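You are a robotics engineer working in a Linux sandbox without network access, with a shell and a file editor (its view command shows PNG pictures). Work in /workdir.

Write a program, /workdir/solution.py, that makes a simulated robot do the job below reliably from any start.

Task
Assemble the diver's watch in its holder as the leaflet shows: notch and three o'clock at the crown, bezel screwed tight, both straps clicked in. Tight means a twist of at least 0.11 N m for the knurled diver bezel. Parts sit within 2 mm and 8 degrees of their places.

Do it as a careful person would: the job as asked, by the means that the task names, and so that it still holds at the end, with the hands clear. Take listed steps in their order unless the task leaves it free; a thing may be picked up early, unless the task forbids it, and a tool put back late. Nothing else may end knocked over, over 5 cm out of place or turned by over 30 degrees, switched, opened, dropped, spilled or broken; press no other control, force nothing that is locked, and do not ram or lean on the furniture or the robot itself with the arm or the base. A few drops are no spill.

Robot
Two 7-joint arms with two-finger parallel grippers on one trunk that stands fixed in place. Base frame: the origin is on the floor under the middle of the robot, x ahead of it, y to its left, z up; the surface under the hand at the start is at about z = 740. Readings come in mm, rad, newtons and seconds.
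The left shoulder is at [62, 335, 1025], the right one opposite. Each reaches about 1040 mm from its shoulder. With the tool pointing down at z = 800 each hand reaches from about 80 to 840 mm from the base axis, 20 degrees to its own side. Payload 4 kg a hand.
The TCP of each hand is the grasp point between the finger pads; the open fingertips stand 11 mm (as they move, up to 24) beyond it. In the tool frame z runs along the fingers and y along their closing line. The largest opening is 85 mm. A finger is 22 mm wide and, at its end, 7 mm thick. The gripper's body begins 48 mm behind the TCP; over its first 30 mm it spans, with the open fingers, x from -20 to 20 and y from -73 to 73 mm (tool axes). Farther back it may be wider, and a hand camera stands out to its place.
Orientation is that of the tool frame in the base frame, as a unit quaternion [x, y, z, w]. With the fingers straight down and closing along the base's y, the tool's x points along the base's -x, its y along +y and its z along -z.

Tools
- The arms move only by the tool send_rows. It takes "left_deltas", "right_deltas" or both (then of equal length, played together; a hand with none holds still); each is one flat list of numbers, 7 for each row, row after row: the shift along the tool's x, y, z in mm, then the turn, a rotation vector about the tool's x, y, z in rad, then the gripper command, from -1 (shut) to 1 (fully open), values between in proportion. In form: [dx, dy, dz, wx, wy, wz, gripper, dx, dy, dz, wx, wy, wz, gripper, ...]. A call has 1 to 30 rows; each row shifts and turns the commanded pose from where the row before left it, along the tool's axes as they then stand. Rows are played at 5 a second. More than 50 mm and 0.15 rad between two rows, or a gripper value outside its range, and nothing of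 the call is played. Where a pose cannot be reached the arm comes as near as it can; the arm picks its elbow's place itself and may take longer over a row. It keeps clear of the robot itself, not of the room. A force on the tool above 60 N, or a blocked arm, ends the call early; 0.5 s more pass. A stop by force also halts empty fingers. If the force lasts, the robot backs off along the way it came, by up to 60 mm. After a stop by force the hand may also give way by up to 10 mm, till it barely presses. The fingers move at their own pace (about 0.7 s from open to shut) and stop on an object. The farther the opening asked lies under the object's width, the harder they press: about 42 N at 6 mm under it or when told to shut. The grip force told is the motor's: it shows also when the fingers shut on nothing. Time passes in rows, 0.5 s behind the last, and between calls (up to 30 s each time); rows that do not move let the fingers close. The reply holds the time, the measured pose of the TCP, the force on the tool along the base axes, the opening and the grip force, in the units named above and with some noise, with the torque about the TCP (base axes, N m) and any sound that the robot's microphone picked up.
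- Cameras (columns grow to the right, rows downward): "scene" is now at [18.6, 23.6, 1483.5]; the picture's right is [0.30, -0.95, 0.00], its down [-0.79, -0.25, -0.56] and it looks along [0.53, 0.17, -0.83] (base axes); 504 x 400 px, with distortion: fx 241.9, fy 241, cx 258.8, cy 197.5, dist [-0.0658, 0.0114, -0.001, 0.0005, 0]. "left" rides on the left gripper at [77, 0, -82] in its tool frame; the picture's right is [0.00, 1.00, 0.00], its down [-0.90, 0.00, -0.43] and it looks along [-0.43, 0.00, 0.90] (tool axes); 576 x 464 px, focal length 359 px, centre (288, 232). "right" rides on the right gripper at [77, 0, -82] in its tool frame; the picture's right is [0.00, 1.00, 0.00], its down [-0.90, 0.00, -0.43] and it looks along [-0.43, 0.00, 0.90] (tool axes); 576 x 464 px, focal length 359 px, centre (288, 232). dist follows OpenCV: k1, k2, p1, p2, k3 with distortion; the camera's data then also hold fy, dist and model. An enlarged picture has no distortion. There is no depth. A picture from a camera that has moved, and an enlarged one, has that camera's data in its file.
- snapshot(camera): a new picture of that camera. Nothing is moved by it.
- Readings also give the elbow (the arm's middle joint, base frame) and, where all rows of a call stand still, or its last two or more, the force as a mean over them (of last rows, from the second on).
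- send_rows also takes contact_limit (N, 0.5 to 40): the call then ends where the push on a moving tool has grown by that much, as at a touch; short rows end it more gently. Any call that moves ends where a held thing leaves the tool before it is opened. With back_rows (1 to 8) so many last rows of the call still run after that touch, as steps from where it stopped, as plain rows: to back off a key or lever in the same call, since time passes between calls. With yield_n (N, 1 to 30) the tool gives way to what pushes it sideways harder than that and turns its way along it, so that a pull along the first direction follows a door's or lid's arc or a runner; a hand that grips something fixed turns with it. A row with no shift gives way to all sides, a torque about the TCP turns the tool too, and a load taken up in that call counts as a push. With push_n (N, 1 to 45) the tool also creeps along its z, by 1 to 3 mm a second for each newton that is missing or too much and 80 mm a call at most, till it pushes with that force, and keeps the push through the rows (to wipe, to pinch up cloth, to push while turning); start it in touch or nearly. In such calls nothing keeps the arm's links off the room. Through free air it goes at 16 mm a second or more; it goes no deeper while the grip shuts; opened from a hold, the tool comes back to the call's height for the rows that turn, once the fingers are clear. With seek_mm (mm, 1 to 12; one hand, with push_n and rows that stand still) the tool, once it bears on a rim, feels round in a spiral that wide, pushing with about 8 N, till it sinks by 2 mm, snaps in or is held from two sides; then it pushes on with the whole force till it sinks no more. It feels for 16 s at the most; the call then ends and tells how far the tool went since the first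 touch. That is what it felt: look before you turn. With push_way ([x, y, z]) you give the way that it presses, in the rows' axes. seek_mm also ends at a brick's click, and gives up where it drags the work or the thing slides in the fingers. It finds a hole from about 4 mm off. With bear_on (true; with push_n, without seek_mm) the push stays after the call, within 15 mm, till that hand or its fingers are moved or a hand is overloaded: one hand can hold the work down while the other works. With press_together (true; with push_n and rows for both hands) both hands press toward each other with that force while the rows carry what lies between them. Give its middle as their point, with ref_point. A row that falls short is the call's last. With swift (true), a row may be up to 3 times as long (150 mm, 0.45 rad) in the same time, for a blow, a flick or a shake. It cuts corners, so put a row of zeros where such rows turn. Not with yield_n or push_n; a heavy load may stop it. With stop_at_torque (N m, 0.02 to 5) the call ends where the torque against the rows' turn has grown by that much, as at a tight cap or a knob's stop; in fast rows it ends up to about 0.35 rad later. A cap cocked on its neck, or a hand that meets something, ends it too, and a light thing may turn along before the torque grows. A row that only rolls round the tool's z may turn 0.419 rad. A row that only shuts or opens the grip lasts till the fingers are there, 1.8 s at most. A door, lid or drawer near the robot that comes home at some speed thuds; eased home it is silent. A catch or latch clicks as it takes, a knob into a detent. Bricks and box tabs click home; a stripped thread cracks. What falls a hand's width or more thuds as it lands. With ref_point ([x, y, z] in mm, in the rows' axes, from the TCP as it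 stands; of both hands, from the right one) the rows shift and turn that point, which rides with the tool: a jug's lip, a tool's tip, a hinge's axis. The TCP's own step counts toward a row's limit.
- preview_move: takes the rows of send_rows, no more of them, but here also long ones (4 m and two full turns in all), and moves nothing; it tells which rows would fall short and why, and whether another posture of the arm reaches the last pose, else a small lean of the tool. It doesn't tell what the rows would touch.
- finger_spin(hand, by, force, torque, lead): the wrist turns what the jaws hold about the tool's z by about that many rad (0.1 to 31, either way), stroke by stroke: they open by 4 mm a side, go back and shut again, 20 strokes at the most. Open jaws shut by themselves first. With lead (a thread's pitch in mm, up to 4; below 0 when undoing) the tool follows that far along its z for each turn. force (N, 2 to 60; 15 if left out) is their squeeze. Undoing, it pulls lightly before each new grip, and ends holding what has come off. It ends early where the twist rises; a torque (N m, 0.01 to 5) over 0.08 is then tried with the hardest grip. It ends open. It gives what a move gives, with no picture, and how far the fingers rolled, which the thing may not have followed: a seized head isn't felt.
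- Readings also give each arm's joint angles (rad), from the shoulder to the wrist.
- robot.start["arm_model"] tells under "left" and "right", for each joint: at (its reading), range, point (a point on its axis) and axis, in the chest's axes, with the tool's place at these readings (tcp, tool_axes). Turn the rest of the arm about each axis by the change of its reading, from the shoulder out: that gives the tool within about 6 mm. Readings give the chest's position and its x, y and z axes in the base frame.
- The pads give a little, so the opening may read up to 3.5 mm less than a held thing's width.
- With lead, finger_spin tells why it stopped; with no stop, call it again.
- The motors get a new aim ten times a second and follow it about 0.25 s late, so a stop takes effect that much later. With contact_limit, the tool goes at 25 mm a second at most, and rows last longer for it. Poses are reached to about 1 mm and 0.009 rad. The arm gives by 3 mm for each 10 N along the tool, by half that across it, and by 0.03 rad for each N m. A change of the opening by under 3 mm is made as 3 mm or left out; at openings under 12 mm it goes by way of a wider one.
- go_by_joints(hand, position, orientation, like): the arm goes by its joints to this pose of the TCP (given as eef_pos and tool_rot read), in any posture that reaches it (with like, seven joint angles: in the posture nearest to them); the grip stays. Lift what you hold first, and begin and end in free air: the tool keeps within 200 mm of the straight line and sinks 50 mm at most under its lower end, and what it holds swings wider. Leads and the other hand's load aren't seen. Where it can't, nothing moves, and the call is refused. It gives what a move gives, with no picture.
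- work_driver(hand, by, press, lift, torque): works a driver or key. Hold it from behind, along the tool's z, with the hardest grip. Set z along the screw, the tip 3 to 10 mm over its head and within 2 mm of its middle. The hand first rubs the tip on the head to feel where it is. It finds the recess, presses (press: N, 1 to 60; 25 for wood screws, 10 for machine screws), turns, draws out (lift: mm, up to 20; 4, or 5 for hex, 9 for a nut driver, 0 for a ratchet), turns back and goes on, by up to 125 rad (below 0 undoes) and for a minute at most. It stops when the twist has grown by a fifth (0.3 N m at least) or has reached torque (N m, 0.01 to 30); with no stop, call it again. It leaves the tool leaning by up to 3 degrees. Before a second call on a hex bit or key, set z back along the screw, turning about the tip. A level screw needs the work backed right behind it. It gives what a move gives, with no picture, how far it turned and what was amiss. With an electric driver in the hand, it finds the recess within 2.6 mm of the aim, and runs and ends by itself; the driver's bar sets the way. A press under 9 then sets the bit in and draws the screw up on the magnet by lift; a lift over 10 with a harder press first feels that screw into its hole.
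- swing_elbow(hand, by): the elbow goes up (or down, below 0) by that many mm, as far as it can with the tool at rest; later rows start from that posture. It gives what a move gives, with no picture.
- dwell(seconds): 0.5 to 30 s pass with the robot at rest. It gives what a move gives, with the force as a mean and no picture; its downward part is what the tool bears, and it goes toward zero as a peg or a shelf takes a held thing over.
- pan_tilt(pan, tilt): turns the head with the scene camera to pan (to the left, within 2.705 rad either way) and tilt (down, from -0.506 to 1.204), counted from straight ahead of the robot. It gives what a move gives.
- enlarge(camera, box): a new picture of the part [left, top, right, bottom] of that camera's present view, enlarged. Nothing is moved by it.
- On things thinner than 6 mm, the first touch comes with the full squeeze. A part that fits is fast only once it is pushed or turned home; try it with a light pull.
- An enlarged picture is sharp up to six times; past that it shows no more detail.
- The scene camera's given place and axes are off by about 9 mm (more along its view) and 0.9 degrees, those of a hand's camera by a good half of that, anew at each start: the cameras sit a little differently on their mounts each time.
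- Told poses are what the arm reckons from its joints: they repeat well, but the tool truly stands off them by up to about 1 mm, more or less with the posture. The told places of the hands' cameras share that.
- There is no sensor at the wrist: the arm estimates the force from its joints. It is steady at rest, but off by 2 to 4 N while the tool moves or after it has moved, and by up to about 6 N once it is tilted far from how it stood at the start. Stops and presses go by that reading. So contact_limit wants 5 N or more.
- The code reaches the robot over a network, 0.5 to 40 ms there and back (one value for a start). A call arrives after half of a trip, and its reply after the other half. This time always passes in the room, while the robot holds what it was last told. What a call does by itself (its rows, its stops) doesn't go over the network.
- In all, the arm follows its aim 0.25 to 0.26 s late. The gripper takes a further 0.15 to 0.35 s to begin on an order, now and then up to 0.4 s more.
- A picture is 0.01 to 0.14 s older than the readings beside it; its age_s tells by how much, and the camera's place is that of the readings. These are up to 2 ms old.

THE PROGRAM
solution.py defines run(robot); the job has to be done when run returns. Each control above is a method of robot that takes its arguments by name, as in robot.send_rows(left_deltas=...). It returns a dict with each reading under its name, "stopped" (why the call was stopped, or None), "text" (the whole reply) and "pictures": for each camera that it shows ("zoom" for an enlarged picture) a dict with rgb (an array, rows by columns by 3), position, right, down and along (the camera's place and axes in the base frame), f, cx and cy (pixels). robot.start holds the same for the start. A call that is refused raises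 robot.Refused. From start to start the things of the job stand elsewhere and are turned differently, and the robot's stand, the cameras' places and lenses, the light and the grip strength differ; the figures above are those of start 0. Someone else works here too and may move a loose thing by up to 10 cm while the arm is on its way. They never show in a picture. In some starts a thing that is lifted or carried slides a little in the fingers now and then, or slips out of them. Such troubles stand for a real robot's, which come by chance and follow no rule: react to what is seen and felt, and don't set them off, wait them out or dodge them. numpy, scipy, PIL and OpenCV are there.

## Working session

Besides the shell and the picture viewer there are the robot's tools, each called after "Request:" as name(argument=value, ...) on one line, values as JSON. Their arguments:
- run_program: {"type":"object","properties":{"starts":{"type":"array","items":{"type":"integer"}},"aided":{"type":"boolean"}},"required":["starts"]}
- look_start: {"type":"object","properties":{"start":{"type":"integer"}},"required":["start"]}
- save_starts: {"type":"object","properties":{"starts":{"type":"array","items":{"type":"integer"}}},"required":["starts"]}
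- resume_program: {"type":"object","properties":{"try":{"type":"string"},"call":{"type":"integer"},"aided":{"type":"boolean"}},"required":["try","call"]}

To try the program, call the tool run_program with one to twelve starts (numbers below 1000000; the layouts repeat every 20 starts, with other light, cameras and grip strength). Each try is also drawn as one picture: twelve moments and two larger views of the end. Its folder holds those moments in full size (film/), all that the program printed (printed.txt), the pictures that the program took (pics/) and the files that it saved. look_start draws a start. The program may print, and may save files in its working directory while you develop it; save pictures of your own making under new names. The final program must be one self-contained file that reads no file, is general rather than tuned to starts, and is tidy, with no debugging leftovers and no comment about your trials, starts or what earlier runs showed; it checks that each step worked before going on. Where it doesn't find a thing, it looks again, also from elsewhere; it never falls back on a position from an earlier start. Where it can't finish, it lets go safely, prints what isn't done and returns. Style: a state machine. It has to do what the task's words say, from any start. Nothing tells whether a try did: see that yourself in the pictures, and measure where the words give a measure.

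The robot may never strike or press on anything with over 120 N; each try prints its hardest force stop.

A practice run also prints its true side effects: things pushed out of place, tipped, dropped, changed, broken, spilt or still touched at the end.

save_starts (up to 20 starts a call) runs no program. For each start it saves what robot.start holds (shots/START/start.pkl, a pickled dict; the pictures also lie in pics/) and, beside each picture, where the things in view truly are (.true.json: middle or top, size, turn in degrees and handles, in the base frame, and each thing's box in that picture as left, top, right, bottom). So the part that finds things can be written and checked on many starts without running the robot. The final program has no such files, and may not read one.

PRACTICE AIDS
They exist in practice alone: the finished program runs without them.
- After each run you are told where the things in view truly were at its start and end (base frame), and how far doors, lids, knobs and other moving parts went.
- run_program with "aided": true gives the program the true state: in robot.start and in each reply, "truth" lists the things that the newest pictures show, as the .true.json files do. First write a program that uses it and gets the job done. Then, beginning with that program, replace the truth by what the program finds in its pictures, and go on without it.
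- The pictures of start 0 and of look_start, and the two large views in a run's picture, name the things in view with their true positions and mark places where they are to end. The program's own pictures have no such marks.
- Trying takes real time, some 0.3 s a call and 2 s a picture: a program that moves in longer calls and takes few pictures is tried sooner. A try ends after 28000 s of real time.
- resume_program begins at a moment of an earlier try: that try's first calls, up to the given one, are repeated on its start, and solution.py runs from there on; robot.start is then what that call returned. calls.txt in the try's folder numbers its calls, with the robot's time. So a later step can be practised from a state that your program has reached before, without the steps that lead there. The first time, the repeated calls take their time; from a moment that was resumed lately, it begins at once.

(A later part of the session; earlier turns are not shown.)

View /tmp/m.png

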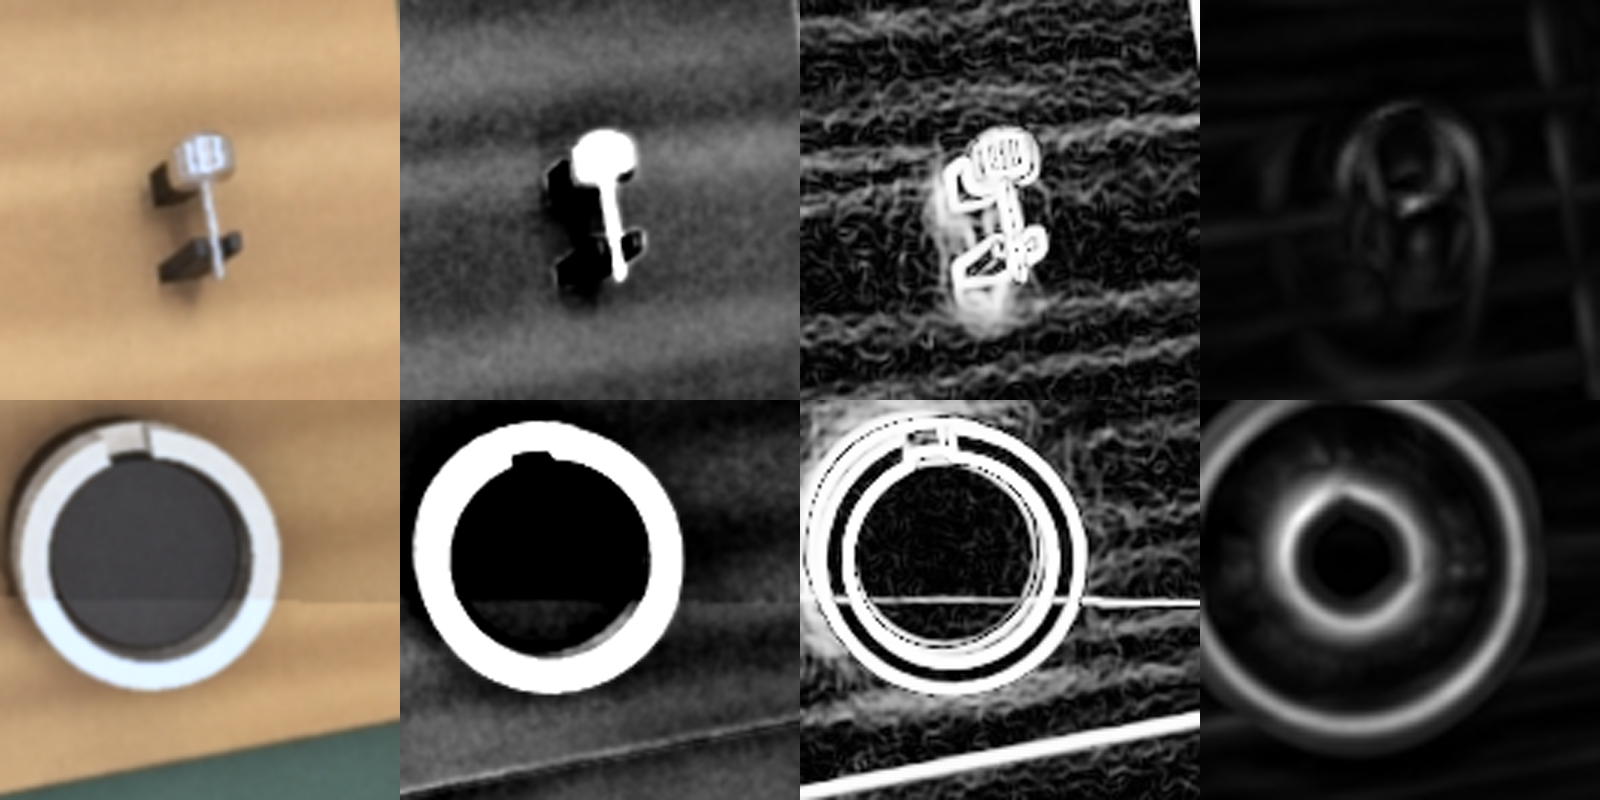

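```bash
cd /workdir; ls; ls src dev; wc -l src/*; cat dev/build.sh; cat src/a_geometry.py src/b_things.py
```

```text
__pycache__
dev
pics
runs
shots
solution.py
src
start0
dev:
build.sh
cal0.py
cal_start0_left.npy
e1.py
e10.py
e11.py
e12.py
e13.py
e14.py
e15.py
e16.py
e2.py
e3.py
e4.py
e5.py
e6.py
e7.py
e8.py
e9.py
geo.py
lib0.py
lib1.py
meas0.py
meas1.py
mont.py
p2.py
p3.py
plane.py
t.py

src:
a_geometry.py
b_things.py
c_vision.py
d_arm.py
e_job.py
z_debug.py
  170 src/a_geometry.py
  107 src/b_things.py
  333 src/c_vision.py
  181 src/d_arm.py
  394 src/e_job.py
   85 src/z_debug.py
 1270 total
#!/bin/bash
cd /workdir
if [ "$1" = final ]; then cat src/[a-e]_*.py > solution.py; else cat src/[a-e]_*.py src/z_debug.py > solution.py; fi
python3 -m py_compile solution.py && wc -l solution.py
"""Assemble the diver's watch in its holder, with the left arm and its hand camera.

Lengths are in mm and angles in degrees. A part's own frame has its origin under
the part, x towards the crown, y towards twelve o'clock and z up.
"""
import itertools
import math
from dataclasses import dataclass, field, replace
from enum import Enum, auto

import cv2
import numpy as np
from scipy.ndimage import gaussian_filter1d
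from scipy.optimize import least_squares
from scipy.spatial.transform import Rotation

UP = np.array([0.0, 0.0, 1.0])
TABLE_Z = 740.0


# ---------------------------------------------------------------- geometry

def turn(x=0.0, y=0.0, z=0.0):
    return Rotation.from_rotvec([x, y, z], degrees=True).as_matrix()


def wrap(angle, period=360.0):
    return (angle + period / 2) % period - period / 2


def unit(vectors):
    return vectors / (np.linalg.norm(vectors, axis=-1, keepdims=True) + 1e-12)


class Pose:
    """A position p and axes R. Calling it carries points out of its frame."""

    def __init__(self, p=(0, 0, 0), R=np.eye(3)):
        self.p = np.array(p, float)
        self.R = R

    def __call__(self, points):
        return np.asarray(points, float) @ self.R.T + self.p

    def __mul__(self, other):
        return Pose(self(other.p), self.R @ other.R)

    def inverse(self):
        return Pose(-self.p @ self.R, self.R.T)

    def local(self, points):
        return (np.asarray(points, float) - self.p) @ self.R

    def changed(self, by):
        """Shifted along and turned about its own axes by six numbers."""
        return self * Pose(by[:3], turn(*by[3:]))

    def shifted(self, by):
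        return Pose(self.p + by, self.R)

    def level(self):
        return Pose(self.p, turn(z=self.yaw))

    @property
    def yaw(self):
        return math.degrees(math.atan2(self.R[1, 0], self.R[0, 0]))

    @property
    def tilt(self):
        return math.degrees(math.acos(min(1.0, abs(self.R[2, 2]))))


class Tube:
    """A ring or disc that stands along z, or lies along x."""

    def __init__(self, inner, outer, low, high, at=(0, 0), lying=False):
        self.inner, self.outer, self.low, self.high = inner, outer, low, high
        self.frame = Pose((0, *at), turn(y=90)) if lying else Pose((*at, 0))
        self.lying = lying

    def contains(self, points):
        q = self.frame.local(points)
        r = np.hypot(q[..., 0], q[..., 1])
        return ((r < self.outer - 0.03) & (r > self.inner + 0.03 if self.inner else True)
                & (q[..., 2] > self.low + 0.03) & (q[..., 2] < self.high - 0.03))

    def edges(self, eye, gap):
        points, tangents = [], []
        for r in {self.inner, self.outer} - {0}:
            a = np.linspace(0, 2 * np.pi, max(12, round(2 * np.pi * r / gap)), endpoint=False)
            for z in {self.low, self.high}:
                points.append(np.c_[r * np.cos(a), r * np.sin(a), np.full_like(a, z)])
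                tangents.append(np.c_[-np.sin(a), np.cos(a), 0 * a])
        e = self.frame.local(eye)
        if math.hypot(*e[:2]) > 2 * self.outer:
            z = np.arange(self.low + gap / 2, self.high, gap)
            for side in (-1, 1):
                a = math.atan2(e[1], e[0]) + side * math.acos(self.outer / math.hypot(*e[:2]))
                points.append(np.outer(z, UP) + [self.outer * math.cos(a), self.outer * math.sin(a), 0])
                tangents.append(np.tile(UP, (len(z), 1)))
        return self.frame(np.vstack(points)), np.vstack(tangents) @ self.frame.R.T

    def face(self, gap):
        """Points spread over the top."""
        x, y = grid(-self.outer, self.outer, -self.outer, self.outer, gap)
        r = np.hypot(x, y)
        return self.frame(np.c_[x, y, np.full_like(x, self.high)][(r >= self.inner) & (r <= self.outer)])


class Prism:
    """An upright solid on a convex outline that runs anticlockwise."""

    def __init__(self, outline, low, high):
        self.corners, self.low, self.high = np.array(outline, float), low, high
        self.sides = np.roll(self.corners, -1, axis=0) - self.corners
        self.outward = unit(self.sides[:, ::-1] * [1, -1])

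    def outside_by(self, points):
        return (points[..., :2] @ self.outward.T - (self.corners * self.outward).sum(1)).max(-1)

    def contains(self, points):
        z = points[..., 2]
        return (self.outside_by(points) < -0.03) & (z > self.low + 0.03) & (z < self.high - 0.03)

    def edges(self, eye, gap):
        points, tangents = [], []
        for corner, side in zip(self.corners, self.sides):
            n = round(np.linalg.norm(side) / gap)
            for z in {self.low, self.high}:
                points.append(np.r_[corner, z] + np.outer((np.arange(n) + 0.5) / max(n, 1), np.r_[side, 0]))
                tangents.append(np.tile(unit(np.r_[side, 0]), (n, 1)))
        return np.vstack(points), np.vstack(tangents)

    def face(self, gap):
        (x0, y0), (x1, y1) = self.corners.min(0), self.corners.max(0)
        x, y = grid(x0, x1, y0, y1, gap)
        points = np.c_[x, y, np.full_like(x, self.high)]
        return points[self.outside_by(points) <= 0]


def grid(x0, x1, y0, y1, gap):
    def middles(a, b):
        n = max(1, round((b - a) / gap))
        return a + (np.arange(n) + 0.5) * (b - a) / n
    return [g.ravel() for g in np.meshgrid(middles(x0, x1), middles(y0, y1))]


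def box(x0, x1, y0, y1, low, high):
    return Prism([(x0, y0), (x1, y0), (x1, y1), (x0, y1)], low, high)


def line(start, end, z):
    return Prism([start, end], z, z)


def band(y0, half0, y1, half1, low, high):
    """A piece of strap from y0 to y1, with its half widths there."""
    return Prism([(-half0, y0), (half0, y0), (half1, y1), (-half1, y1)], low, high)


def stripe(bearing, r0, r1, width, z):
    """A flat radial mark, its bearing counted clockwise from twelve o'clock."""
    corners = box(-width / 2, width / 2, r0, r1, z, z).corners
    return Prism(corners @ turn(z=-bearing)[:2, :2].T, z, z)


def corners(x, y):
    return [(x, y), (-x, y), (-x, -y), (x, -y)]


# ---------------------------------------------------------------- the things

@dataclass(eq=False)
class Thing:
    name: str
    solids: list
    top: float                                   # height of the face seen from above
    covers: tuple                                # half its extent along x and y
    plain: float                                 # score above which a match is taken seriously
    tints: list                                  # (colour, where it is, where it is not)
    key: list = field(default_factory=list)      # edges that tell how a round thing is turned
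    blank: list = field(default_factory=list)    # edges that are missing at its key
    sure: float = 0.25                           # share of its edges that a true fit meets at the least
    round: bool = False
    clear: bool = False

    @property
    def reach(self):
        return max(self.covers)


def flat_ring(inner, outer, z):
    return [Tube(inner, outer, z, z)]


RAILS = [box(-5.9, 5.9, 36, 97, -24, 1.6), box(-5.9, 5.9, -122, -36, -24, 1.6)]
PINS = corners(19.4, 18.95)
SCREWS = corners(29.5, 29.5)
HOLDER = Thing(
    "holder",
    [box(-22.25, 22.25, -22.25, 22.25, -18.2, -0.2), box(-35.75, 35.75, -35.75, 35.75, -24, -17.8), *RAILS,
     *[Tube(0, radius, low, high, at) for at in PINS for radius, low, high in ((3, 0, 4.8), (1.5, 6.2, 6.2))],
     *[Tube(0, radius, z, z, at) for at in SCREWS for radius, z in ((3.65, -16.5), (2.65, -15.7))]],
    top=2, covers=(38, 60), plain=0.08, sure=0.25,
    tints=[("pale", [*RAILS, *[Tube(0, 2.5, 5, 5, at) for at in PINS]],
            [box(-14, 14, 6, 20, 0, 0), box(-14, 14, -20, -6, 0, 0), box(-6, 6, 103, 122, 2, 2),
             box(18, 24, -122, 97, 2, 2), box(-24, -18, -122, 97, 2, 2)])])

CASE = Thing(
    "case",
    [Tube(19.45, 20.6, 1.8, 10.55), Tube(20.15, 21.2, 6.7, 11.3), Tube(19.8, 23.4, 1.7, 6.7), Tube(0, 19.9, 0, 1.8),
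     *[box(x - 1.27, x + 1.27, y - 6.1, y + 6.1, 1.3, 6.4) for x, y in corners(13.84, 23.1)],
     box(-12.7, 12.7, 20, 28.8, 1, 1.85), box(-12.7, 12.7, -28.8, -20, 1, 1.85)],
    top=8, covers=(26, 32), plain=0.28,
    tints=[("pale", flat_ring(0, 22, 8), [box(27, 32, -20, 20, 8, 8), box(-32, -27, -20, 20, 8, 8)])])

RING = Thing(
    "casing ring", [Tube(15.1, 19, 0, 5.25)], top=5.25, covers=(21, 21), plain=0.35, round=True,
    tints=[("pale", flat_ring(15.6, 18.5, 5.25), flat_ring(0, 10, 5.25) + flat_ring(22, 25, 5.25))],
    key=[line((14.8, y), (18.7, y), 5.25) for y in (-3.35, 3.35)],
    blank=[line((x, -2.5), (x, 2.5), 5.25) for x in (15, 18.9)])

MOVEMENT = Thing(
    "movement", [Tube(0, 19, 4.7, 5.5), Tube(0, 14.5, 0, 4.7)], top=5.5, covers=(21, 21), plain=0.22, round=True,
    tints=[("blue", flat_ring(0, 18.5, 5.5), flat_ring(20.5, 23, 5.5))],
    key=[Prism([(0, 13.7), (1.75, 16.85), (-1.75, 16.85)], 5.5, 5.5),
         *[stripe(30 * hour, 14.55, 16.85, 0.62, 5.5) for hour in range(1, 12)]],
    blank=[stripe(0, 15.2, 16.6, 0.62, 5.5)])

CROWN = Thing(
    "crown", [Tube(0, radius, x0, x1, (0, 4.4), lying=True)
              for radius, x0, x1 in ((4.25, 4.6, 9.7), (3.35, 9.2, 10.9), (0.65, -10.4, 5))],
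    top=5, covers=(12, 6), plain=0.2,
    tints=[("pale", [box(5, 10.3, -3.5, 3.5, 7, 7), box(-10, 4, -0.4, 0.4, 5, 5)],
            [box(-10, 2.5, 2.5, 7, 5, 5), box(-10, 2.5, -7, -2.5, 5, 5), box(13, 16, -7, 7, 5, 5),
             box(3, 13, 7, 10, 5, 5), box(3, 13, -10, -7, 5, 5)])])

DIAL_RING = Thing(
    "dial ring", [Tube(17.1, 18.95, 0, 2)], top=2, covers=(21, 21), plain=0.25, round=True,
    tints=[("orange", flat_ring(17.3, 18.8, 2), flat_ring(12, 15, 2) + flat_ring(21, 24, 2))])

CRYSTAL = Thing(
    "crystal", [Tube(0, 19.1, 0.25, 2.65), Tube(0, 18.45, 3.3, 3.3)], top=3.3, covers=(21, 21), plain=0.45, round=True, clear=True, tints=[])

BEZEL = Thing(
    "bezel", [Tube(17.85, 22.75, 6.2, 7.3), Tube(21.5, 23.45, 0, 5.7), Tube(21, 22.6, 5.2, 6.7)], top=7.3, covers=(25, 25), plain=0.3, round=True,
    tints=[("blue", flat_ring(18.3, 22.3, 7.3), flat_ring(0, 16, 7.3) + flat_ring(25, 28, 7.3))])

CLOSED_CASE = replace(CASE, solids=[*CASE.solids, Tube(17.85, 22.75, 13.3, 14.4), Tube(0, 23.45, 7.1, 12.8), Tube(0, 22.6, 12, 13.3)])

SHORT_STRAP = Thing(
    "short strap", [band(-44, 12.05, 29.5, 10, 0, 3.4), box(-11, 11, 9.9, 16.9, 0, 4.3)], top=3.4, covers=(14, 47), plain=0.3,
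    tints=[("blue", [band(-43, 11, 29, 9.3, 3.4, 3.4)],
            [box(14, 18, -44, 30, 3.4, 3.4), box(-18, -14, -44, 30, 3.4, 3.4),
             box(-12, 12, -60, -46, 3.4, 3.4), box(-12, 12, 32, 46, 3.4, 3.4)])])

LONG_STRAP = Thing(
    "long strap", [Prism([(-4, -56.75), (4, -56.75), (10, -44.75), (12, 56.75), (-12, 56.75), (-10, -44.75)], 0, 3.4)],
    top=3.4, covers=(14, 59), plain=0.33,
    tints=[("blue", [band(-44, 9.3, 56, 11, 3.4, 3.4), band(-56, 3.5, -44, 9.3, 3.4, 3.4)],
            [box(14, 18, -57, 57, 3.4, 3.4), box(-18, -14, -57, 57, 3.4, 3.4),
             box(-12, 12, -66, -59, 3.4, 3.4), box(-12, 12, 59, 66, 3.4, 3.4)])])


def tip_length(width):
    """How far the fingertips stand beyond the TCP at an opening."""
    return 57.15 * math.sqrt(1 - (width / 114.3 - 0.096) ** 2) - 33.1


def fingers(width):
    """Both fingers in the tool frame, a little oversize: they hide what is behind them."""
    inner, tip = width / 2 - 0.3, tip_length(width) + 1.2
    return [solid for side in (-1, 1) for solid in (
        box(-11.6, 11.6, *sorted((side * inner, side * (inner + 8.5))), -80, tip),
        box(-15, 15, *sorted((side * (inner + 5), side * (inner + 35))), -80, tip - 30))]
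```

```bash
cd /workdir; cat src/c_vision.py
```

```text
# ---------------------------------------------------------------- vision

SIGHT_STEPS = np.r_[0.25, 0.6, 1, 1.5, 2, 3, 4, 5, 6.5, 8:20:2, 20:72:4]


def ramp(values, low, high):
    return np.clip((values - low) / (high - low), 0, 1)


def structure(image, blur):
    """The squared colour gradient at each pixel: xx, xy and yy."""
    image = cv2.GaussianBlur(image.astype(np.float32), (0, 0), blur)
    gx, gy = (cv2.Sobel(image, cv2.CV_32F, dx, 1 - dx, scale=0.125) for dx in (1, 0))
    return np.dstack([(gx * gx).sum(2), (gx * gy).sum(2), (gy * gy).sum(2)])


class Camera:
    """Where the camera sits on the hand, and how it shows white."""

    def __init__(self, mount):
        self.mount = mount
        self.white = np.ones(3, np.float32)


class View:
    """A picture, with the pose and the opening of the hand that took it."""

    def __init__(self, camera, picture, tool, width):
        self.camera, self.tool, self.width = camera, tool, width
        self.rgb, self.f = picture["rgb"], picture["f"]
        self.centre = np.array([picture["cx"], picture["cy"]]) - 0.5
        self.structure = structure(self.rgb, 1.1)

    @property
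    def eye(self):
        return self.tool * self.camera.mount

    def project(self, points, eye=None):
        q = (eye or self.eye).local(points)
        return self.centre + self.f * q[..., :2] / q[..., 2:]

    def shows(self, points, blockers):
        """Which points are in the picture, hidden by neither the fingers nor a (thing, pose)."""
        pixels = self.project(points)
        shown = ((pixels > 2) & (pixels < np.array(self.rgb.shape[1::-1]) - 3)).all(1)
        return shown & in_sight(points, self.eye.p, [(fingers(self.width), self.tool)]
                                + [(thing.solids, pose) for thing, pose in blockers if not thing.clear])

    def edges(self, thing, pose, gap, others=()):
        points, tangents = outline(thing.solids + thing.key, pose, self.eye.p, gap)
        shown = self.shows(points, [(thing, pose), *others])
        shown &= in_sight(points, self.eye.p, [(thing.solids, pose)]) if thing.clear else True
        return points[shown], tangents[shown]


def outline(solids, pose, eye, gap):
    points, tangents = zip(*(solid.edges(pose.local(eye), gap) for solid in solids))
    return pose(np.vstack(points)), np.vstack(tangents) @ pose.R.T


def in_sight(points, eye, bodies):
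    rays = points[:, None] + unit(eye - points)[:, None] * SIGHT_STEPS[:, None]
    free = np.ones(len(points), bool)
    for solids, pose in bodies:
        local = pose.local(rays)
        for solid in solids:
            free &= ~solid.contains(local).any(1)
    return free


class Plan:
    """Views from one place, redrawn on a level plane as maps of edges and colours."""

    def __init__(self, views, middle, span, pixel):
        self.eye, self.pixel = views[0].eye.p, pixel
        self.size = int(2 * span / pixel)
        self.corner = np.array(middle, float) - np.array([1, 1, 0]) * (self.size - 1) * pixel / 2
        image = np.zeros((self.size, self.size, 3), np.uint8)
        seen = np.zeros((self.size, self.size), np.uint8)
        square = np.float32([[0, 0], [1, 0], [1, 1], [0, 1]]) * 20 + self.size / 2
        for view in views:
            pixels = view.project(self.corner + np.c_[square * pixel, np.zeros(4)])
            warp = cv2.getPerspectiveTransform(np.float32(pixels), square)
            shrink = np.linalg.norm(pixels[1] - pixels[0]) / 20
            smooth = cv2.GaussianBlur(view.rgb, (0, 0), 0.4 * shrink)
            inside = cv2.warpPerspective(np.ones(smooth.shape[:2], np.uint8), warp, seen.shape, flags=cv2.INTER_NEAREST)
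            drawn = cv2.warpPerspective(smooth, warp, seen.shape, borderMode=cv2.BORDER_REPLICATE)
            image[inside > 0] = drawn[inside > 0]
            seen |= inside
        seen = cv2.erode(seen, np.ones((5, 5), np.uint8))
        xx, xy, yy = cv2.split(structure(image, 0.7))
        self.image = image = cv2.GaussianBlur(image.astype(np.float32), (0, 0), 0.7) / views[0].camera.white
        r, g, b = cv2.split(image)
        brightest, dimmest = image.max(2), image.min(2)
        self.maps = {
            "edge": np.dstack([xx - yy, 2 * xy]) * (seen / (xx + yy + 30))[..., None],
            "blue": ramp((b - np.maximum(r, g)) / (b + 10), 0.1, 0.28),
            "orange": ramp((r - g) / (r + 10), 0.28, 0.4),
            "pale": ramp(dimmest / (brightest + 1), 0.55, 0.75) * ramp(dimmest, 70, 120)}

    def place(self, points):
        """Where points show on the plane, in mm from its corner."""
        reach = (self.corner[2] - self.eye[2]) / (points[:, 2:] - self.eye[2])
        return (self.eye + (points - self.eye) * reach - self.corner)[:, :2]

    def match(self, thing, yaws, cell, view=None):
        """The best score and yaw of a thing at each cell. With a view, it is drawn as that view sees it."""
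        cells = round(self.size * self.pixel / cell)
        cell = self.size * self.pixel / cells
        maps = {name: cv2.GaussianBlur(cv2.resize(self.maps[name], (cells, cells), interpolation=cv2.INTER_AREA), (0, 0), 0.6)
                for name in ["edge"] + [tint[0] for tint in thing.tints]}
        middle = self.corner + np.array([1, 1, 0]) * (self.size - 1) * self.pixel / 2
        faces = [(colour, [np.vstack([s.face(max(0.8, cell * 0.7)) for s in solids]) for solids in (where, where_not)])
                 for colour, where, where_not in thing.tints]

        def spots(points):
            return self.place(points) - (middle - self.corner)[:2] if view else (points - middle)[:, :2]

        def correlate(name, points, weights):
            xy = spots(points) / cell
            half = int(np.abs(xy).max()) + 2
            kernel = splat(xy + half, weights, 2 * half + 1)
            padded = cv2.copyMakeBorder(maps[name], half, half, half, half, cv2.BORDER_CONSTANT)
            return cv2.matchTemplate(padded, kernel, cv2.TM_CCORR)

        best, best_yaw = np.full((cells, cells), -1.0, np.float32), np.zeros((cells, cells), np.float32)
        for yaw in yaws:
            pose = Pose(middle - UP * thing.top, turn(z=yaw))
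            if view:
                points, tangents = view.edges(thing, pose, cell)
            else:
                points, tangents = outline(thing.solids, pose, middle + UP * 1e4, cell)
                upper = points[:, 2] > middle[2] - 6
                points, tangents = points[upper], tangents[upper]
            if len(points) < 10:
                continue
            along = spots(points + tangents) - spots(points)
            angle = 2 * np.arctan2(along[:, 1], along[:, 0])
            score = np.maximum(correlate("edge", points, -np.c_[np.cos(angle), np.sin(angle)] / len(points)), 0)
            for colour, areas in faces:
                areas = [pose(area)[view.shows(pose(area), [])] if view else pose(area) for area in areas]
                weights = np.concatenate([np.full(len(area), sign / (len(area) + 1)) for area, sign in zip(areas, (1, -1))])
                score *= ramp(correlate(colour, np.vstack(areas), weights[:, None]), -0.1, 1) if len(weights) else 0
            best_yaw[score > best] = yaw
            best = np.maximum(best, score)
        return best, best_yaw

    def pose_at(self, thing, scores, yaws):
        row, column = np.unravel_index(scores.argmax(), scores.shape)
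        xy = (np.array([column, row]) + 0.5) * self.size * self.pixel / len(scores) - self.pixel / 2
        return Pose(self.corner + [*xy, -thing.top], turn(z=yaws[row, column]))


def splat(xy, weights, size):
    """Spread weights at fractional positions over a square image."""
    image = np.zeros((size, size, weights.shape[1]), np.float32)
    low = np.floor(xy).astype(int)
    for step in ((0, 0), (0, 1), (1, 0), (1, 1)):
        share = (1 - np.abs(xy - low - step)).prod(1, keepdims=True)
        np.add.at(image, (low[:, 1] + step[1], low[:, 0] + step[0]), weights * share)
    return image


ACROSS = np.arange(-3.0, 3.01, 0.08)


def edge_profiles(view, pose, points, tangents):
    """Edges found across each model edge: how sure, at what offset, and how the offset goes with the pose."""
    pixels = view.project(points)
    normals = unit((view.project(points + 0.1 * tangents) - pixels)[:, ::-1] * [1, -1])
    scale = view.f / view.eye.local(points)[:, 2]
    spots = np.float32(pixels[:, None] + (normals * scale[:, None])[:, None] * ACROSS[:, None])
    xx, xy, yy = cv2.split(cv2.remap(view.structure, spots, None, cv2.INTER_LINEAR))
    nx, ny = normals[:, :1], normals[:, 1:]
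    energy = np.maximum(xx * nx * nx + 2 * xy * nx * ny + yy * ny * ny, 0)
    strength = gaussian_filter1d(np.sqrt(energy), 0.8, axis=1)
    before, after = np.roll(strength, 1, 1), np.roll(strength, -1, 1)
    peaks = (strength > before) & (strength >= after)
    peaks[:, [0, -1]] = False
    sure = peaks * (energy / (xx + yy + 1e-3)) ** 4 * energy / (energy + 16)
    offsets = ACROSS + 0.04 * peaks * (after - before) / np.maximum(2 * strength - before - after, 1e-6)
    local = pose.local(points)
    slopes = np.stack([((view.project(pose.changed(step)(local)) - pixels) * normals).sum(1) / scale / 0.01
                       for step in np.eye(6) * 0.01], axis=1)
    return sure, offsets, slopes


def fit(views, thing, pose, doubt, others=(), about=None):
    """Lay a thing's edges on those in the views. Returns its pose and the share of edges that were met.

    doubt says how far the given pose may be shifted and turned, in its own frame or in that of about.
    """
    doubt, start, moved, met = np.array(doubt, float), about or pose, np.zeros(6), 0.0
    frame, within = start, start.inverse() * pose
    for tries, stray in ((3000, 0.8), (300, 0.25), (1, 0.1)):
        found = [(view, *view.edges(thing, frame * within, 0.7, others)) for view in views]
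        found = [edge_profiles(view, frame, points, tangents) for view, points, tangents in found if len(points)]
        if sum(len(sure) for sure, _, _ in found) < 12:
            return pose, 0.0
        sure, offsets, slopes = (np.vstack(each) for each in zip(*found))
        slopes = slopes * doubt
        spread = np.linalg.cholesky(np.linalg.inv(np.eye(6) + slopes.T @ slopes / len(slopes) / stray ** 2))
        guesses = np.random.default_rng(0).normal(size=(tries, 6)) @ spread.T
        guesses[0] = 0
        soft = np.minimum(gaussian_filter1d(sure, 4, axis=1, mode="constant") * 10, 1)
        index = np.clip(np.rint((guesses @ slopes.T - ACROSS[0]) / 0.08).astype(int), 0, len(ACROSS) - 1)
        order = np.argsort(-soft[np.arange(len(sure)), index].sum(1))
        results = [settle(sure, offsets, slopes, guess, moved) for guess in [guesses[0], *guesses[order[:min(tries - 1, 10)]]]]
        met, step = max(results, key=lambda result: result[0] - 0.002 * ((result[1] + moved) ** 2).sum())
        moved = moved + step
        frame = start.changed(moved * doubt)
    return frame * within, met


def settle(sure, offsets, slopes, step, moved):
    """Draw a guess towards the nearest edges, looking ever more narrowly."""
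    for width in (0.4, 0.3, 0.3, 0.2, 0.2, 0.15, 0.15, 0.15):
        pull = sure * np.exp(-0.5 * ((offsets - (slopes @ step)[:, None]) / width) ** 2)
        total = pull.sum(1) + 1e-9
        weight = np.minimum(total, 1) / (3 * width) ** 2
        aim = (pull * offsets).sum(1) / total
        step = np.linalg.solve(slopes.T * weight @ slopes + np.eye(6), slopes.T @ (weight * aim) - moved)
    return pull.max(1).mean(), step


def search(view, thing, guess, span, swing):
    """The best match within span mm and swing degrees of a guess, at the guess's height, and its score."""
    plan = Plan([view], guess([0, 0, thing.top]), span + thing.reach + 8, 0.3)
    yaws = guess.yaw + (np.zeros(1) if thing.round else np.arange(-swing, swing + 1, 3.0))
    scores, best_yaws = plan.match(thing, yaws, max(0.45, thing.reach / 70), view)
    off = (np.arange(len(scores)) + 0.5) * plan.size * plan.pixel / len(scores) - plan.size * plan.pixel / 2
    scores[np.hypot(off, off[:, None]) > span] = 0
    return plan.pose_at(thing, scores, best_yaws), scores.max()


def on_level(eye, point, z):
    """Where the line of sight to a point meets a height."""
    return eye + (point - eye) * (z - eye[2]) / (point[2] - eye[2])


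def whiteness(view, holder):
    """The colour in which the camera shows the holder's pale rails and pins."""
    points = holder(np.vstack([solid.face(2) for solid in HOLDER.tints[0][1]]))
    columns, rows = np.rint(view.project(points[view.shows(points, [])])).astype(int).T
    colour = np.median(view.rgb[rows, columns], axis=0)
    return np.float32(colour / colour.mean())


def crossing(eyes, points):
    """Where the lines of sight from eyes to points meet, and by how much they miss."""
    across = [np.eye(3) - np.outer(d, d) for d in unit(np.array(points) - eyes)]
    point = np.linalg.solve(sum(across), sum(a @ eye for a, eye in zip(across, eyes)))
    return point, sum(np.linalg.norm(a @ (point - eye)) for a, eye in zip(across, eyes))


def locate(views, thing, guess, span, others=()):
    """Search each view at the guess's height, then fit the thing where the lines of sight meet."""
    poses, scores = zip(*(search(view, thing, guess, span, 15) for view in views))
    top, miss = crossing([view.eye.p for view in views], [pose([0, 0, thing.top]) for pose in poses])
    pose = Pose(top - UP * thing.top, poses[np.argmax(scores)].R)
    if min(scores) < 0.3 * thing.plain or miss > 3 or abs(pose.p[2] - guess.p[2]) > 8:
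        return pose, 0.0
    if thing.key:
        pose = turned_to_key(views, thing, fit(views, replace(thing, key=[]), pose, (1, 1, 1.5, 3, 3, 0.01), others)[0])
    return fit(views, thing, pose, (1, 1, 1.5, 3, 3, 3), others)


def turned_to_key(views, thing, pose):
    """A round thing's pose, turned so that its key lies on the one in the views."""
    yaws, scores = np.arange(-180, 180, 1.0), 0
    turns = Rotation.from_euler("z", yaws[:, None], degrees=True).as_matrix()
    for mark in thing.key + thing.blank:
        weight = 1 if mark in thing.key else -0.5
        points, tangents = (np.einsum("yij,nj->yni", turns, vectors).reshape(-1, 3) for vectors in mark.edges(UP, 0.6))
        for view in views:
            sure, offsets, _ = edge_profiles(view, pose, pose(points), tangents @ pose.R.T)
            scores += weight * (sure * np.exp(-0.5 * (offsets / 0.25) ** 2)).max(1).reshape(len(yaws), -1).sum(1)
    return pose.changed([0, 0, 0, 0, 0, yaws[np.argmax(scores)]])


def hole_is_ahead(view, case):
    """Seen from its +x side, a case shows the crown's hole either in its near outer wall or its far inner one."""
    along, z = np.meshgrid(np.arange(-8, 8.01, 0.1), np.arange(3.3, 5.6, 0.1))
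    marked = []
    for radius, half in ((23.4, 2.6), (-19.45, 1.6)):
        wall = np.dstack([radius * np.cos(along / radius), radius * np.sin(along / radius), z])
        patch = cv2.remap(np.float32(view.rgb), np.float32(view.project(case(wall))), None, cv2.INTER_LINEAR)
        rough = np.abs(gaussian_filter1d(patch, 2.5, axis=1, order=2)).mean((0, 2)) + 0.03
        marked.append(rough[np.abs(along[0]) < half].mean() / rough[np.abs(along[0]) > half + 1].mean())
    return marked[0] / marked[1]


def survey(views, things, middle, taken):
    """Likely places of each thing in a wide view, best first. taken lists (thing, pose) that are known."""
    plan, taken, places = Plan(views, middle, 370, 0.45), list(taken), {}
    for thing in things:
        count = 1 if thing.round else 48 if thing.reach < 20 else 90
        scores, yaws = plan.match(thing, np.arange(count) * 360 / count, max(0.8, thing.reach / 28))
        along = (np.arange(len(scores)) + 0.5) * plan.size * plan.pixel / len(scores)
        cells = plan.corner + np.dstack([*np.meshgrid(along, along), np.zeros_like(scores)])
        for other, pose in taken:
            local = np.abs(pose.level().local(cells))
            (x, y), rounded = other.covers, other.round
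            scores[np.hypot(local[..., 0], local[..., 1]) < x if rounded else (local[..., 0] < x) & (local[..., 1] < y)] = 0
        places[thing] = []
        while len(places[thing]) < 3 and scores.max() > 0.5 * thing.plain:
            pose = plan.pose_at(thing, scores, yaws)
            if not places[thing] and scores.max() > thing.plain:
                taken.append((thing, pose))
            places[thing].append(pose)
            scores[np.hypot(*(cells - pose.p)[..., :2].T).T < thing.reach] = 0
    return places


def calibrate(camera, told, holder, sightings):
    """The camera's mount and the holder's pose that explain best where the holder showed in each view.

    Level views cannot tell the holder's height from the camera's, so the holder keeps its height.
    """
    marks = np.array([(*at, 5) for at in PINS] + [(*at, -16) for at in SCREWS])
    doubt = np.array([6, 6, 6, 0.6, 0.6, 0.6, 30, 30, 0, 0, 0, 10])

    def misses(x):
        mount, points = told.changed((x * doubt)[:6]), holder.changed((x * doubt)[6:])(marks)
        return np.concatenate([(view.project(points, view.tool * mount) - view.project(seen(marks), eye)).ravel()
                               * eye.local(points)[:, 2].repeat(2) / view.f / 0.15
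                               for view, eye, seen in sightings] + [x])

    best = least_squares(misses, np.zeros(12), loss="soft_l1")
    camera.mount = told.changed((best.x * doubt)[:6])
    return holder.changed((best.x * doubt)[6:]), 0.15 * np.abs(best.fun[:-12]).mean()
```

```bash
cd /workdir; cat src/d_arm.py
```

```text
# ---------------------------------------------------------------- the arm

DOWN = np.diag([1.0, -1.0, -1.0])      # fingers down, the camera on the side of +x
UPRIGHT_REACH = 705.0                  # farther from the shoulder than this, the hand has to lean
WRIST_TO_TIPS = 330.0
SMALL_STEP = 2.3                       # the shortest step that the arm follows well


class Trouble(Exception):
    """Something did not go as planned."""


def bearing(pose):
    """To which side of the hand the camera stands, within the range that the wrist can turn through."""
    return wrap(pose.yaw - 5) + 5


class Arm:
    """The left arm with its gripper and camera. Keeps track of the pose that it has commanded."""

    def __init__(self, robot):
        self.robot, self.reading, self.heard = robot, robot.start, ""
        self.aim = self.tool
        self.opening = min(self.width, 85.0)
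        chest = Pose(robot.start["chest position"], np.array(robot.start["chest axes"]).T)
        self.shoulder = chest(robot.start["arm_model"]["left"]["point"][1])
        self.told_mount = self.tool.inverse() * self.camera_of(robot.start["pictures"]["left"])
        self.camera = Camera(self.told_mount)

    @staticmethod
    def camera_of(picture):
        axes = np.c_[picture["right"], picture["down"], picture["along"]]
        return Pose(picture["position"], Rotation.from_matrix(axes).as_matrix())

    @property
    def tool(self):
        return Pose(self.reading["left_eef_pos"], Rotation.from_quat(self.reading["left_tool_rot"]).as_matrix())

    @property
    def width(self):
        return self.reading["left_width"]

    @property
    def tips(self):
        return self.tool([0, 0, tip_length(self.width)])

    @property
    def force(self):
        return np.array(self.reading.get("left_mean force", self.reading["left_wrist_force"]))

    @property
    def twist(self):
        return self.reading["left_moment"][2]

    @property
    def holds(self):
        return self.reading["left_grip_force"] > 4 and self.width > self.opening + 0.8

    def call(self, control, **arguments):
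        reply = getattr(self.robot, control)(**arguments)
        self.heard += "".join(line for line in reply["text"].splitlines() if line.startswith("heard"))
        if "left_eef_pos" in reply:
            self.reading = reply
        return reply

    def lean(self, point):
        """The turn that tips the fingers outwards as far as it takes to reach a point."""
        away = (point - self.shoulder) * [1, 1, 0]
        angle = math.degrees(math.asin(np.clip((np.linalg.norm(away) - UPRIGHT_REACH) / WRIST_TO_TIPS, 0, 0.5)))
        return turn(*(angle * np.cross(unit(away), UP)))

    def over(self, tips, side, width):
        """The tool's pose with the fingertips at a point and the camera to that side."""
        return Pose(tips, self.lean(np.array(tips)) @ turn(z=side) @ DOWN) * Pose((0, 0, -tip_length(width)))

    def rows_to(self, goal, step, turn_step):
        start, sides = self.aim, (bearing(self.aim), bearing(goal))
        first, last = turn(z=-sides[0]) @ start.R, turn(z=-sides[1]) @ goal.R
        nod = Rotation.from_matrix(last @ first.T).as_rotvec(degrees=True)
        count = math.ceil(max(np.linalg.norm(goal.p - start.p) / step,
                              math.hypot(sides[1] - sides[0], np.linalg.norm(nod)) / turn_step, 0.5))
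        for share in np.arange(1, count + 1) / count:
            pose = Pose(start.p + share * (goal.p - start.p),
                        turn(z=sides[0] + share * (sides[1] - sides[0])) @ turn(*(share * nod)) @ first)
            change, self.aim = self.aim.inverse() * pose, pose
            yield [*change.p, *Rotation.from_matrix(change.R).as_rotvec()]

    def move(self, *goals, step=35.0, turn_step=8.0, rest=1, may_stop=False, **options):
        """Go through the goals, then stand still for some rows. Tells whether the move was stopped."""
        rows = [row for goal in goals for row in self.rows_to(goal, step, turn_step)] + [[0] * 6] * rest
        for first in range(0, len(rows), 30):
            numbers = [float(v) for row in rows[first:first + 30] for v in (*row, self.opening / 42.5 - 1)]
            stopped = self.call("send_rows", left_deltas=numbers, **options)["stopped"]
            if stopped:
                self.aim = self.tool
                if may_stop:
                    return True
                raise Trouble(stopped)
        return False

    def shift(self, by, **options):
        return self.move(self.aim.shifted(by), **options)

    def relax(self):
        """Stop pushing: command the pose that the hand has."""
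        self.move(Pose(self.tool.p, self.aim.R), step=4)

    def rise_to(self, z):
        """Straight up, gently at first, until the fingertips are at least that high."""
        missing = z - self.aim([0, 0, tip_length(self.width)])[2]
        if missing > 1:
            self.shift(UP * missing, step=6 if missing < 40 else 12, rest=0)

    def open_to(self, width):
        if abs(width - self.opening) > 0.1:
            self.opening = float(np.clip(width, 0, 85))
            self.move(rest=3)

    def land(self, goal, within=0.3, back=UP):
        """Come to a pose exactly: each approach scatters a little, so repeat it until one is good."""
        tips = [0, 0, tip_length(self.width)]
        for attempt in range(12):
            self.move(goal.shifted(3 * back), goal, step=6)
            miss = self.tool(tips) - goal(tips)
            if math.hypot(*miss[:2]) < within * (1 + attempt / 12) and abs(miss[2]) < 0.4:
                return
            if np.linalg.norm(miss) > 4:
                break
            self.aim = self.aim.shifted(miss * max(0.3, 0.8 / (attempt + 1)))
        if np.linalg.norm(miss) > 1:
            raise Trouble("the hand does not get to its place")

    def feel(self, way, depth, limit):
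        """Step along a way until the push has grown to the limit. Returns the push."""
        self.move(rest=2)
        idle, push, count = self.force, 0.0, math.ceil(depth / SMALL_STEP)
        for _ in range(count):
            self.shift(way * SMALL_STEP, rest=2)
            push = (idle - self.force) @ way
            if push > limit:
                break
        return push

    def picture(self, left, top, width):
        rows, columns = self.robot.start["pictures"]["left"]["rgb"].shape[:2]
        height = width * rows / columns
        left, top = np.clip([left, top], 0, [columns - width, rows - height])
        box_ = [round(v) for v in (left, top, left + width, top + height)]
        picture = self.call("enlarge", camera="left", box=box_)["pictures"]["zoom"]
        axes = self.camera_of(picture).R @ self.told_mount.R.T
        return View(self.camera, picture, Pose(self.tool.p, axes), self.width)

    def look(self, point, size):
        """An enlarged picture that shows at least size mm round a point."""
        whole = self.robot.start["pictures"]["left"]
        rows, columns = whole["rgb"].shape[:2]
        x, y, depth = (self.tool * self.camera.mount).local(point)
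        height = np.clip(whole["f"] * size / depth, rows / 6, rows)
        width = height * columns / rows
        return self.picture(whole["cx"] + whole["f"] * x / depth - width / 2,
                            whole["cy"] + whole["f"] * y / depth - height / 2, width)

    def look_down_from(self, eye):
        """Enlarged pictures that together show all there is under a place, bar the strip behind the fingers."""
        self.opening = 85.0
        tool = Pose(eye, turn(z=-90) @ DOWN) * self.told_mount.inverse()
        self.rise_to(TABLE_Z + 120)
        self.move(tool, rest=2)
        rows, columns = self.robot.start["pictures"]["left"]["rgb"].shape[:2]
        return [self.picture(across * columns, down * rows, 0.38 * columns)
                for down in (0, 0.36) for across in (0, 0.31, 0.62)]

    def park_other_arm(self):
        """Take the right hand out of the way, to its own side."""
        pose = Pose(self.reading["right_eef_pos"], Rotation.from_quat(self.reading["right_tool_rot"]).as_matrix())
        way = np.array([0, min(0, -self.shoulder[1] - pose.p[1]), max(0, TABLE_Z + 280 - pose.p[2])])
        count = math.ceil(np.linalg.norm(way) / 35)
        if count:
            self.call("send_rows", right_deltas=[*map(float, way @ pose.R / count), 0, 0, 0, 1] * count)
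```

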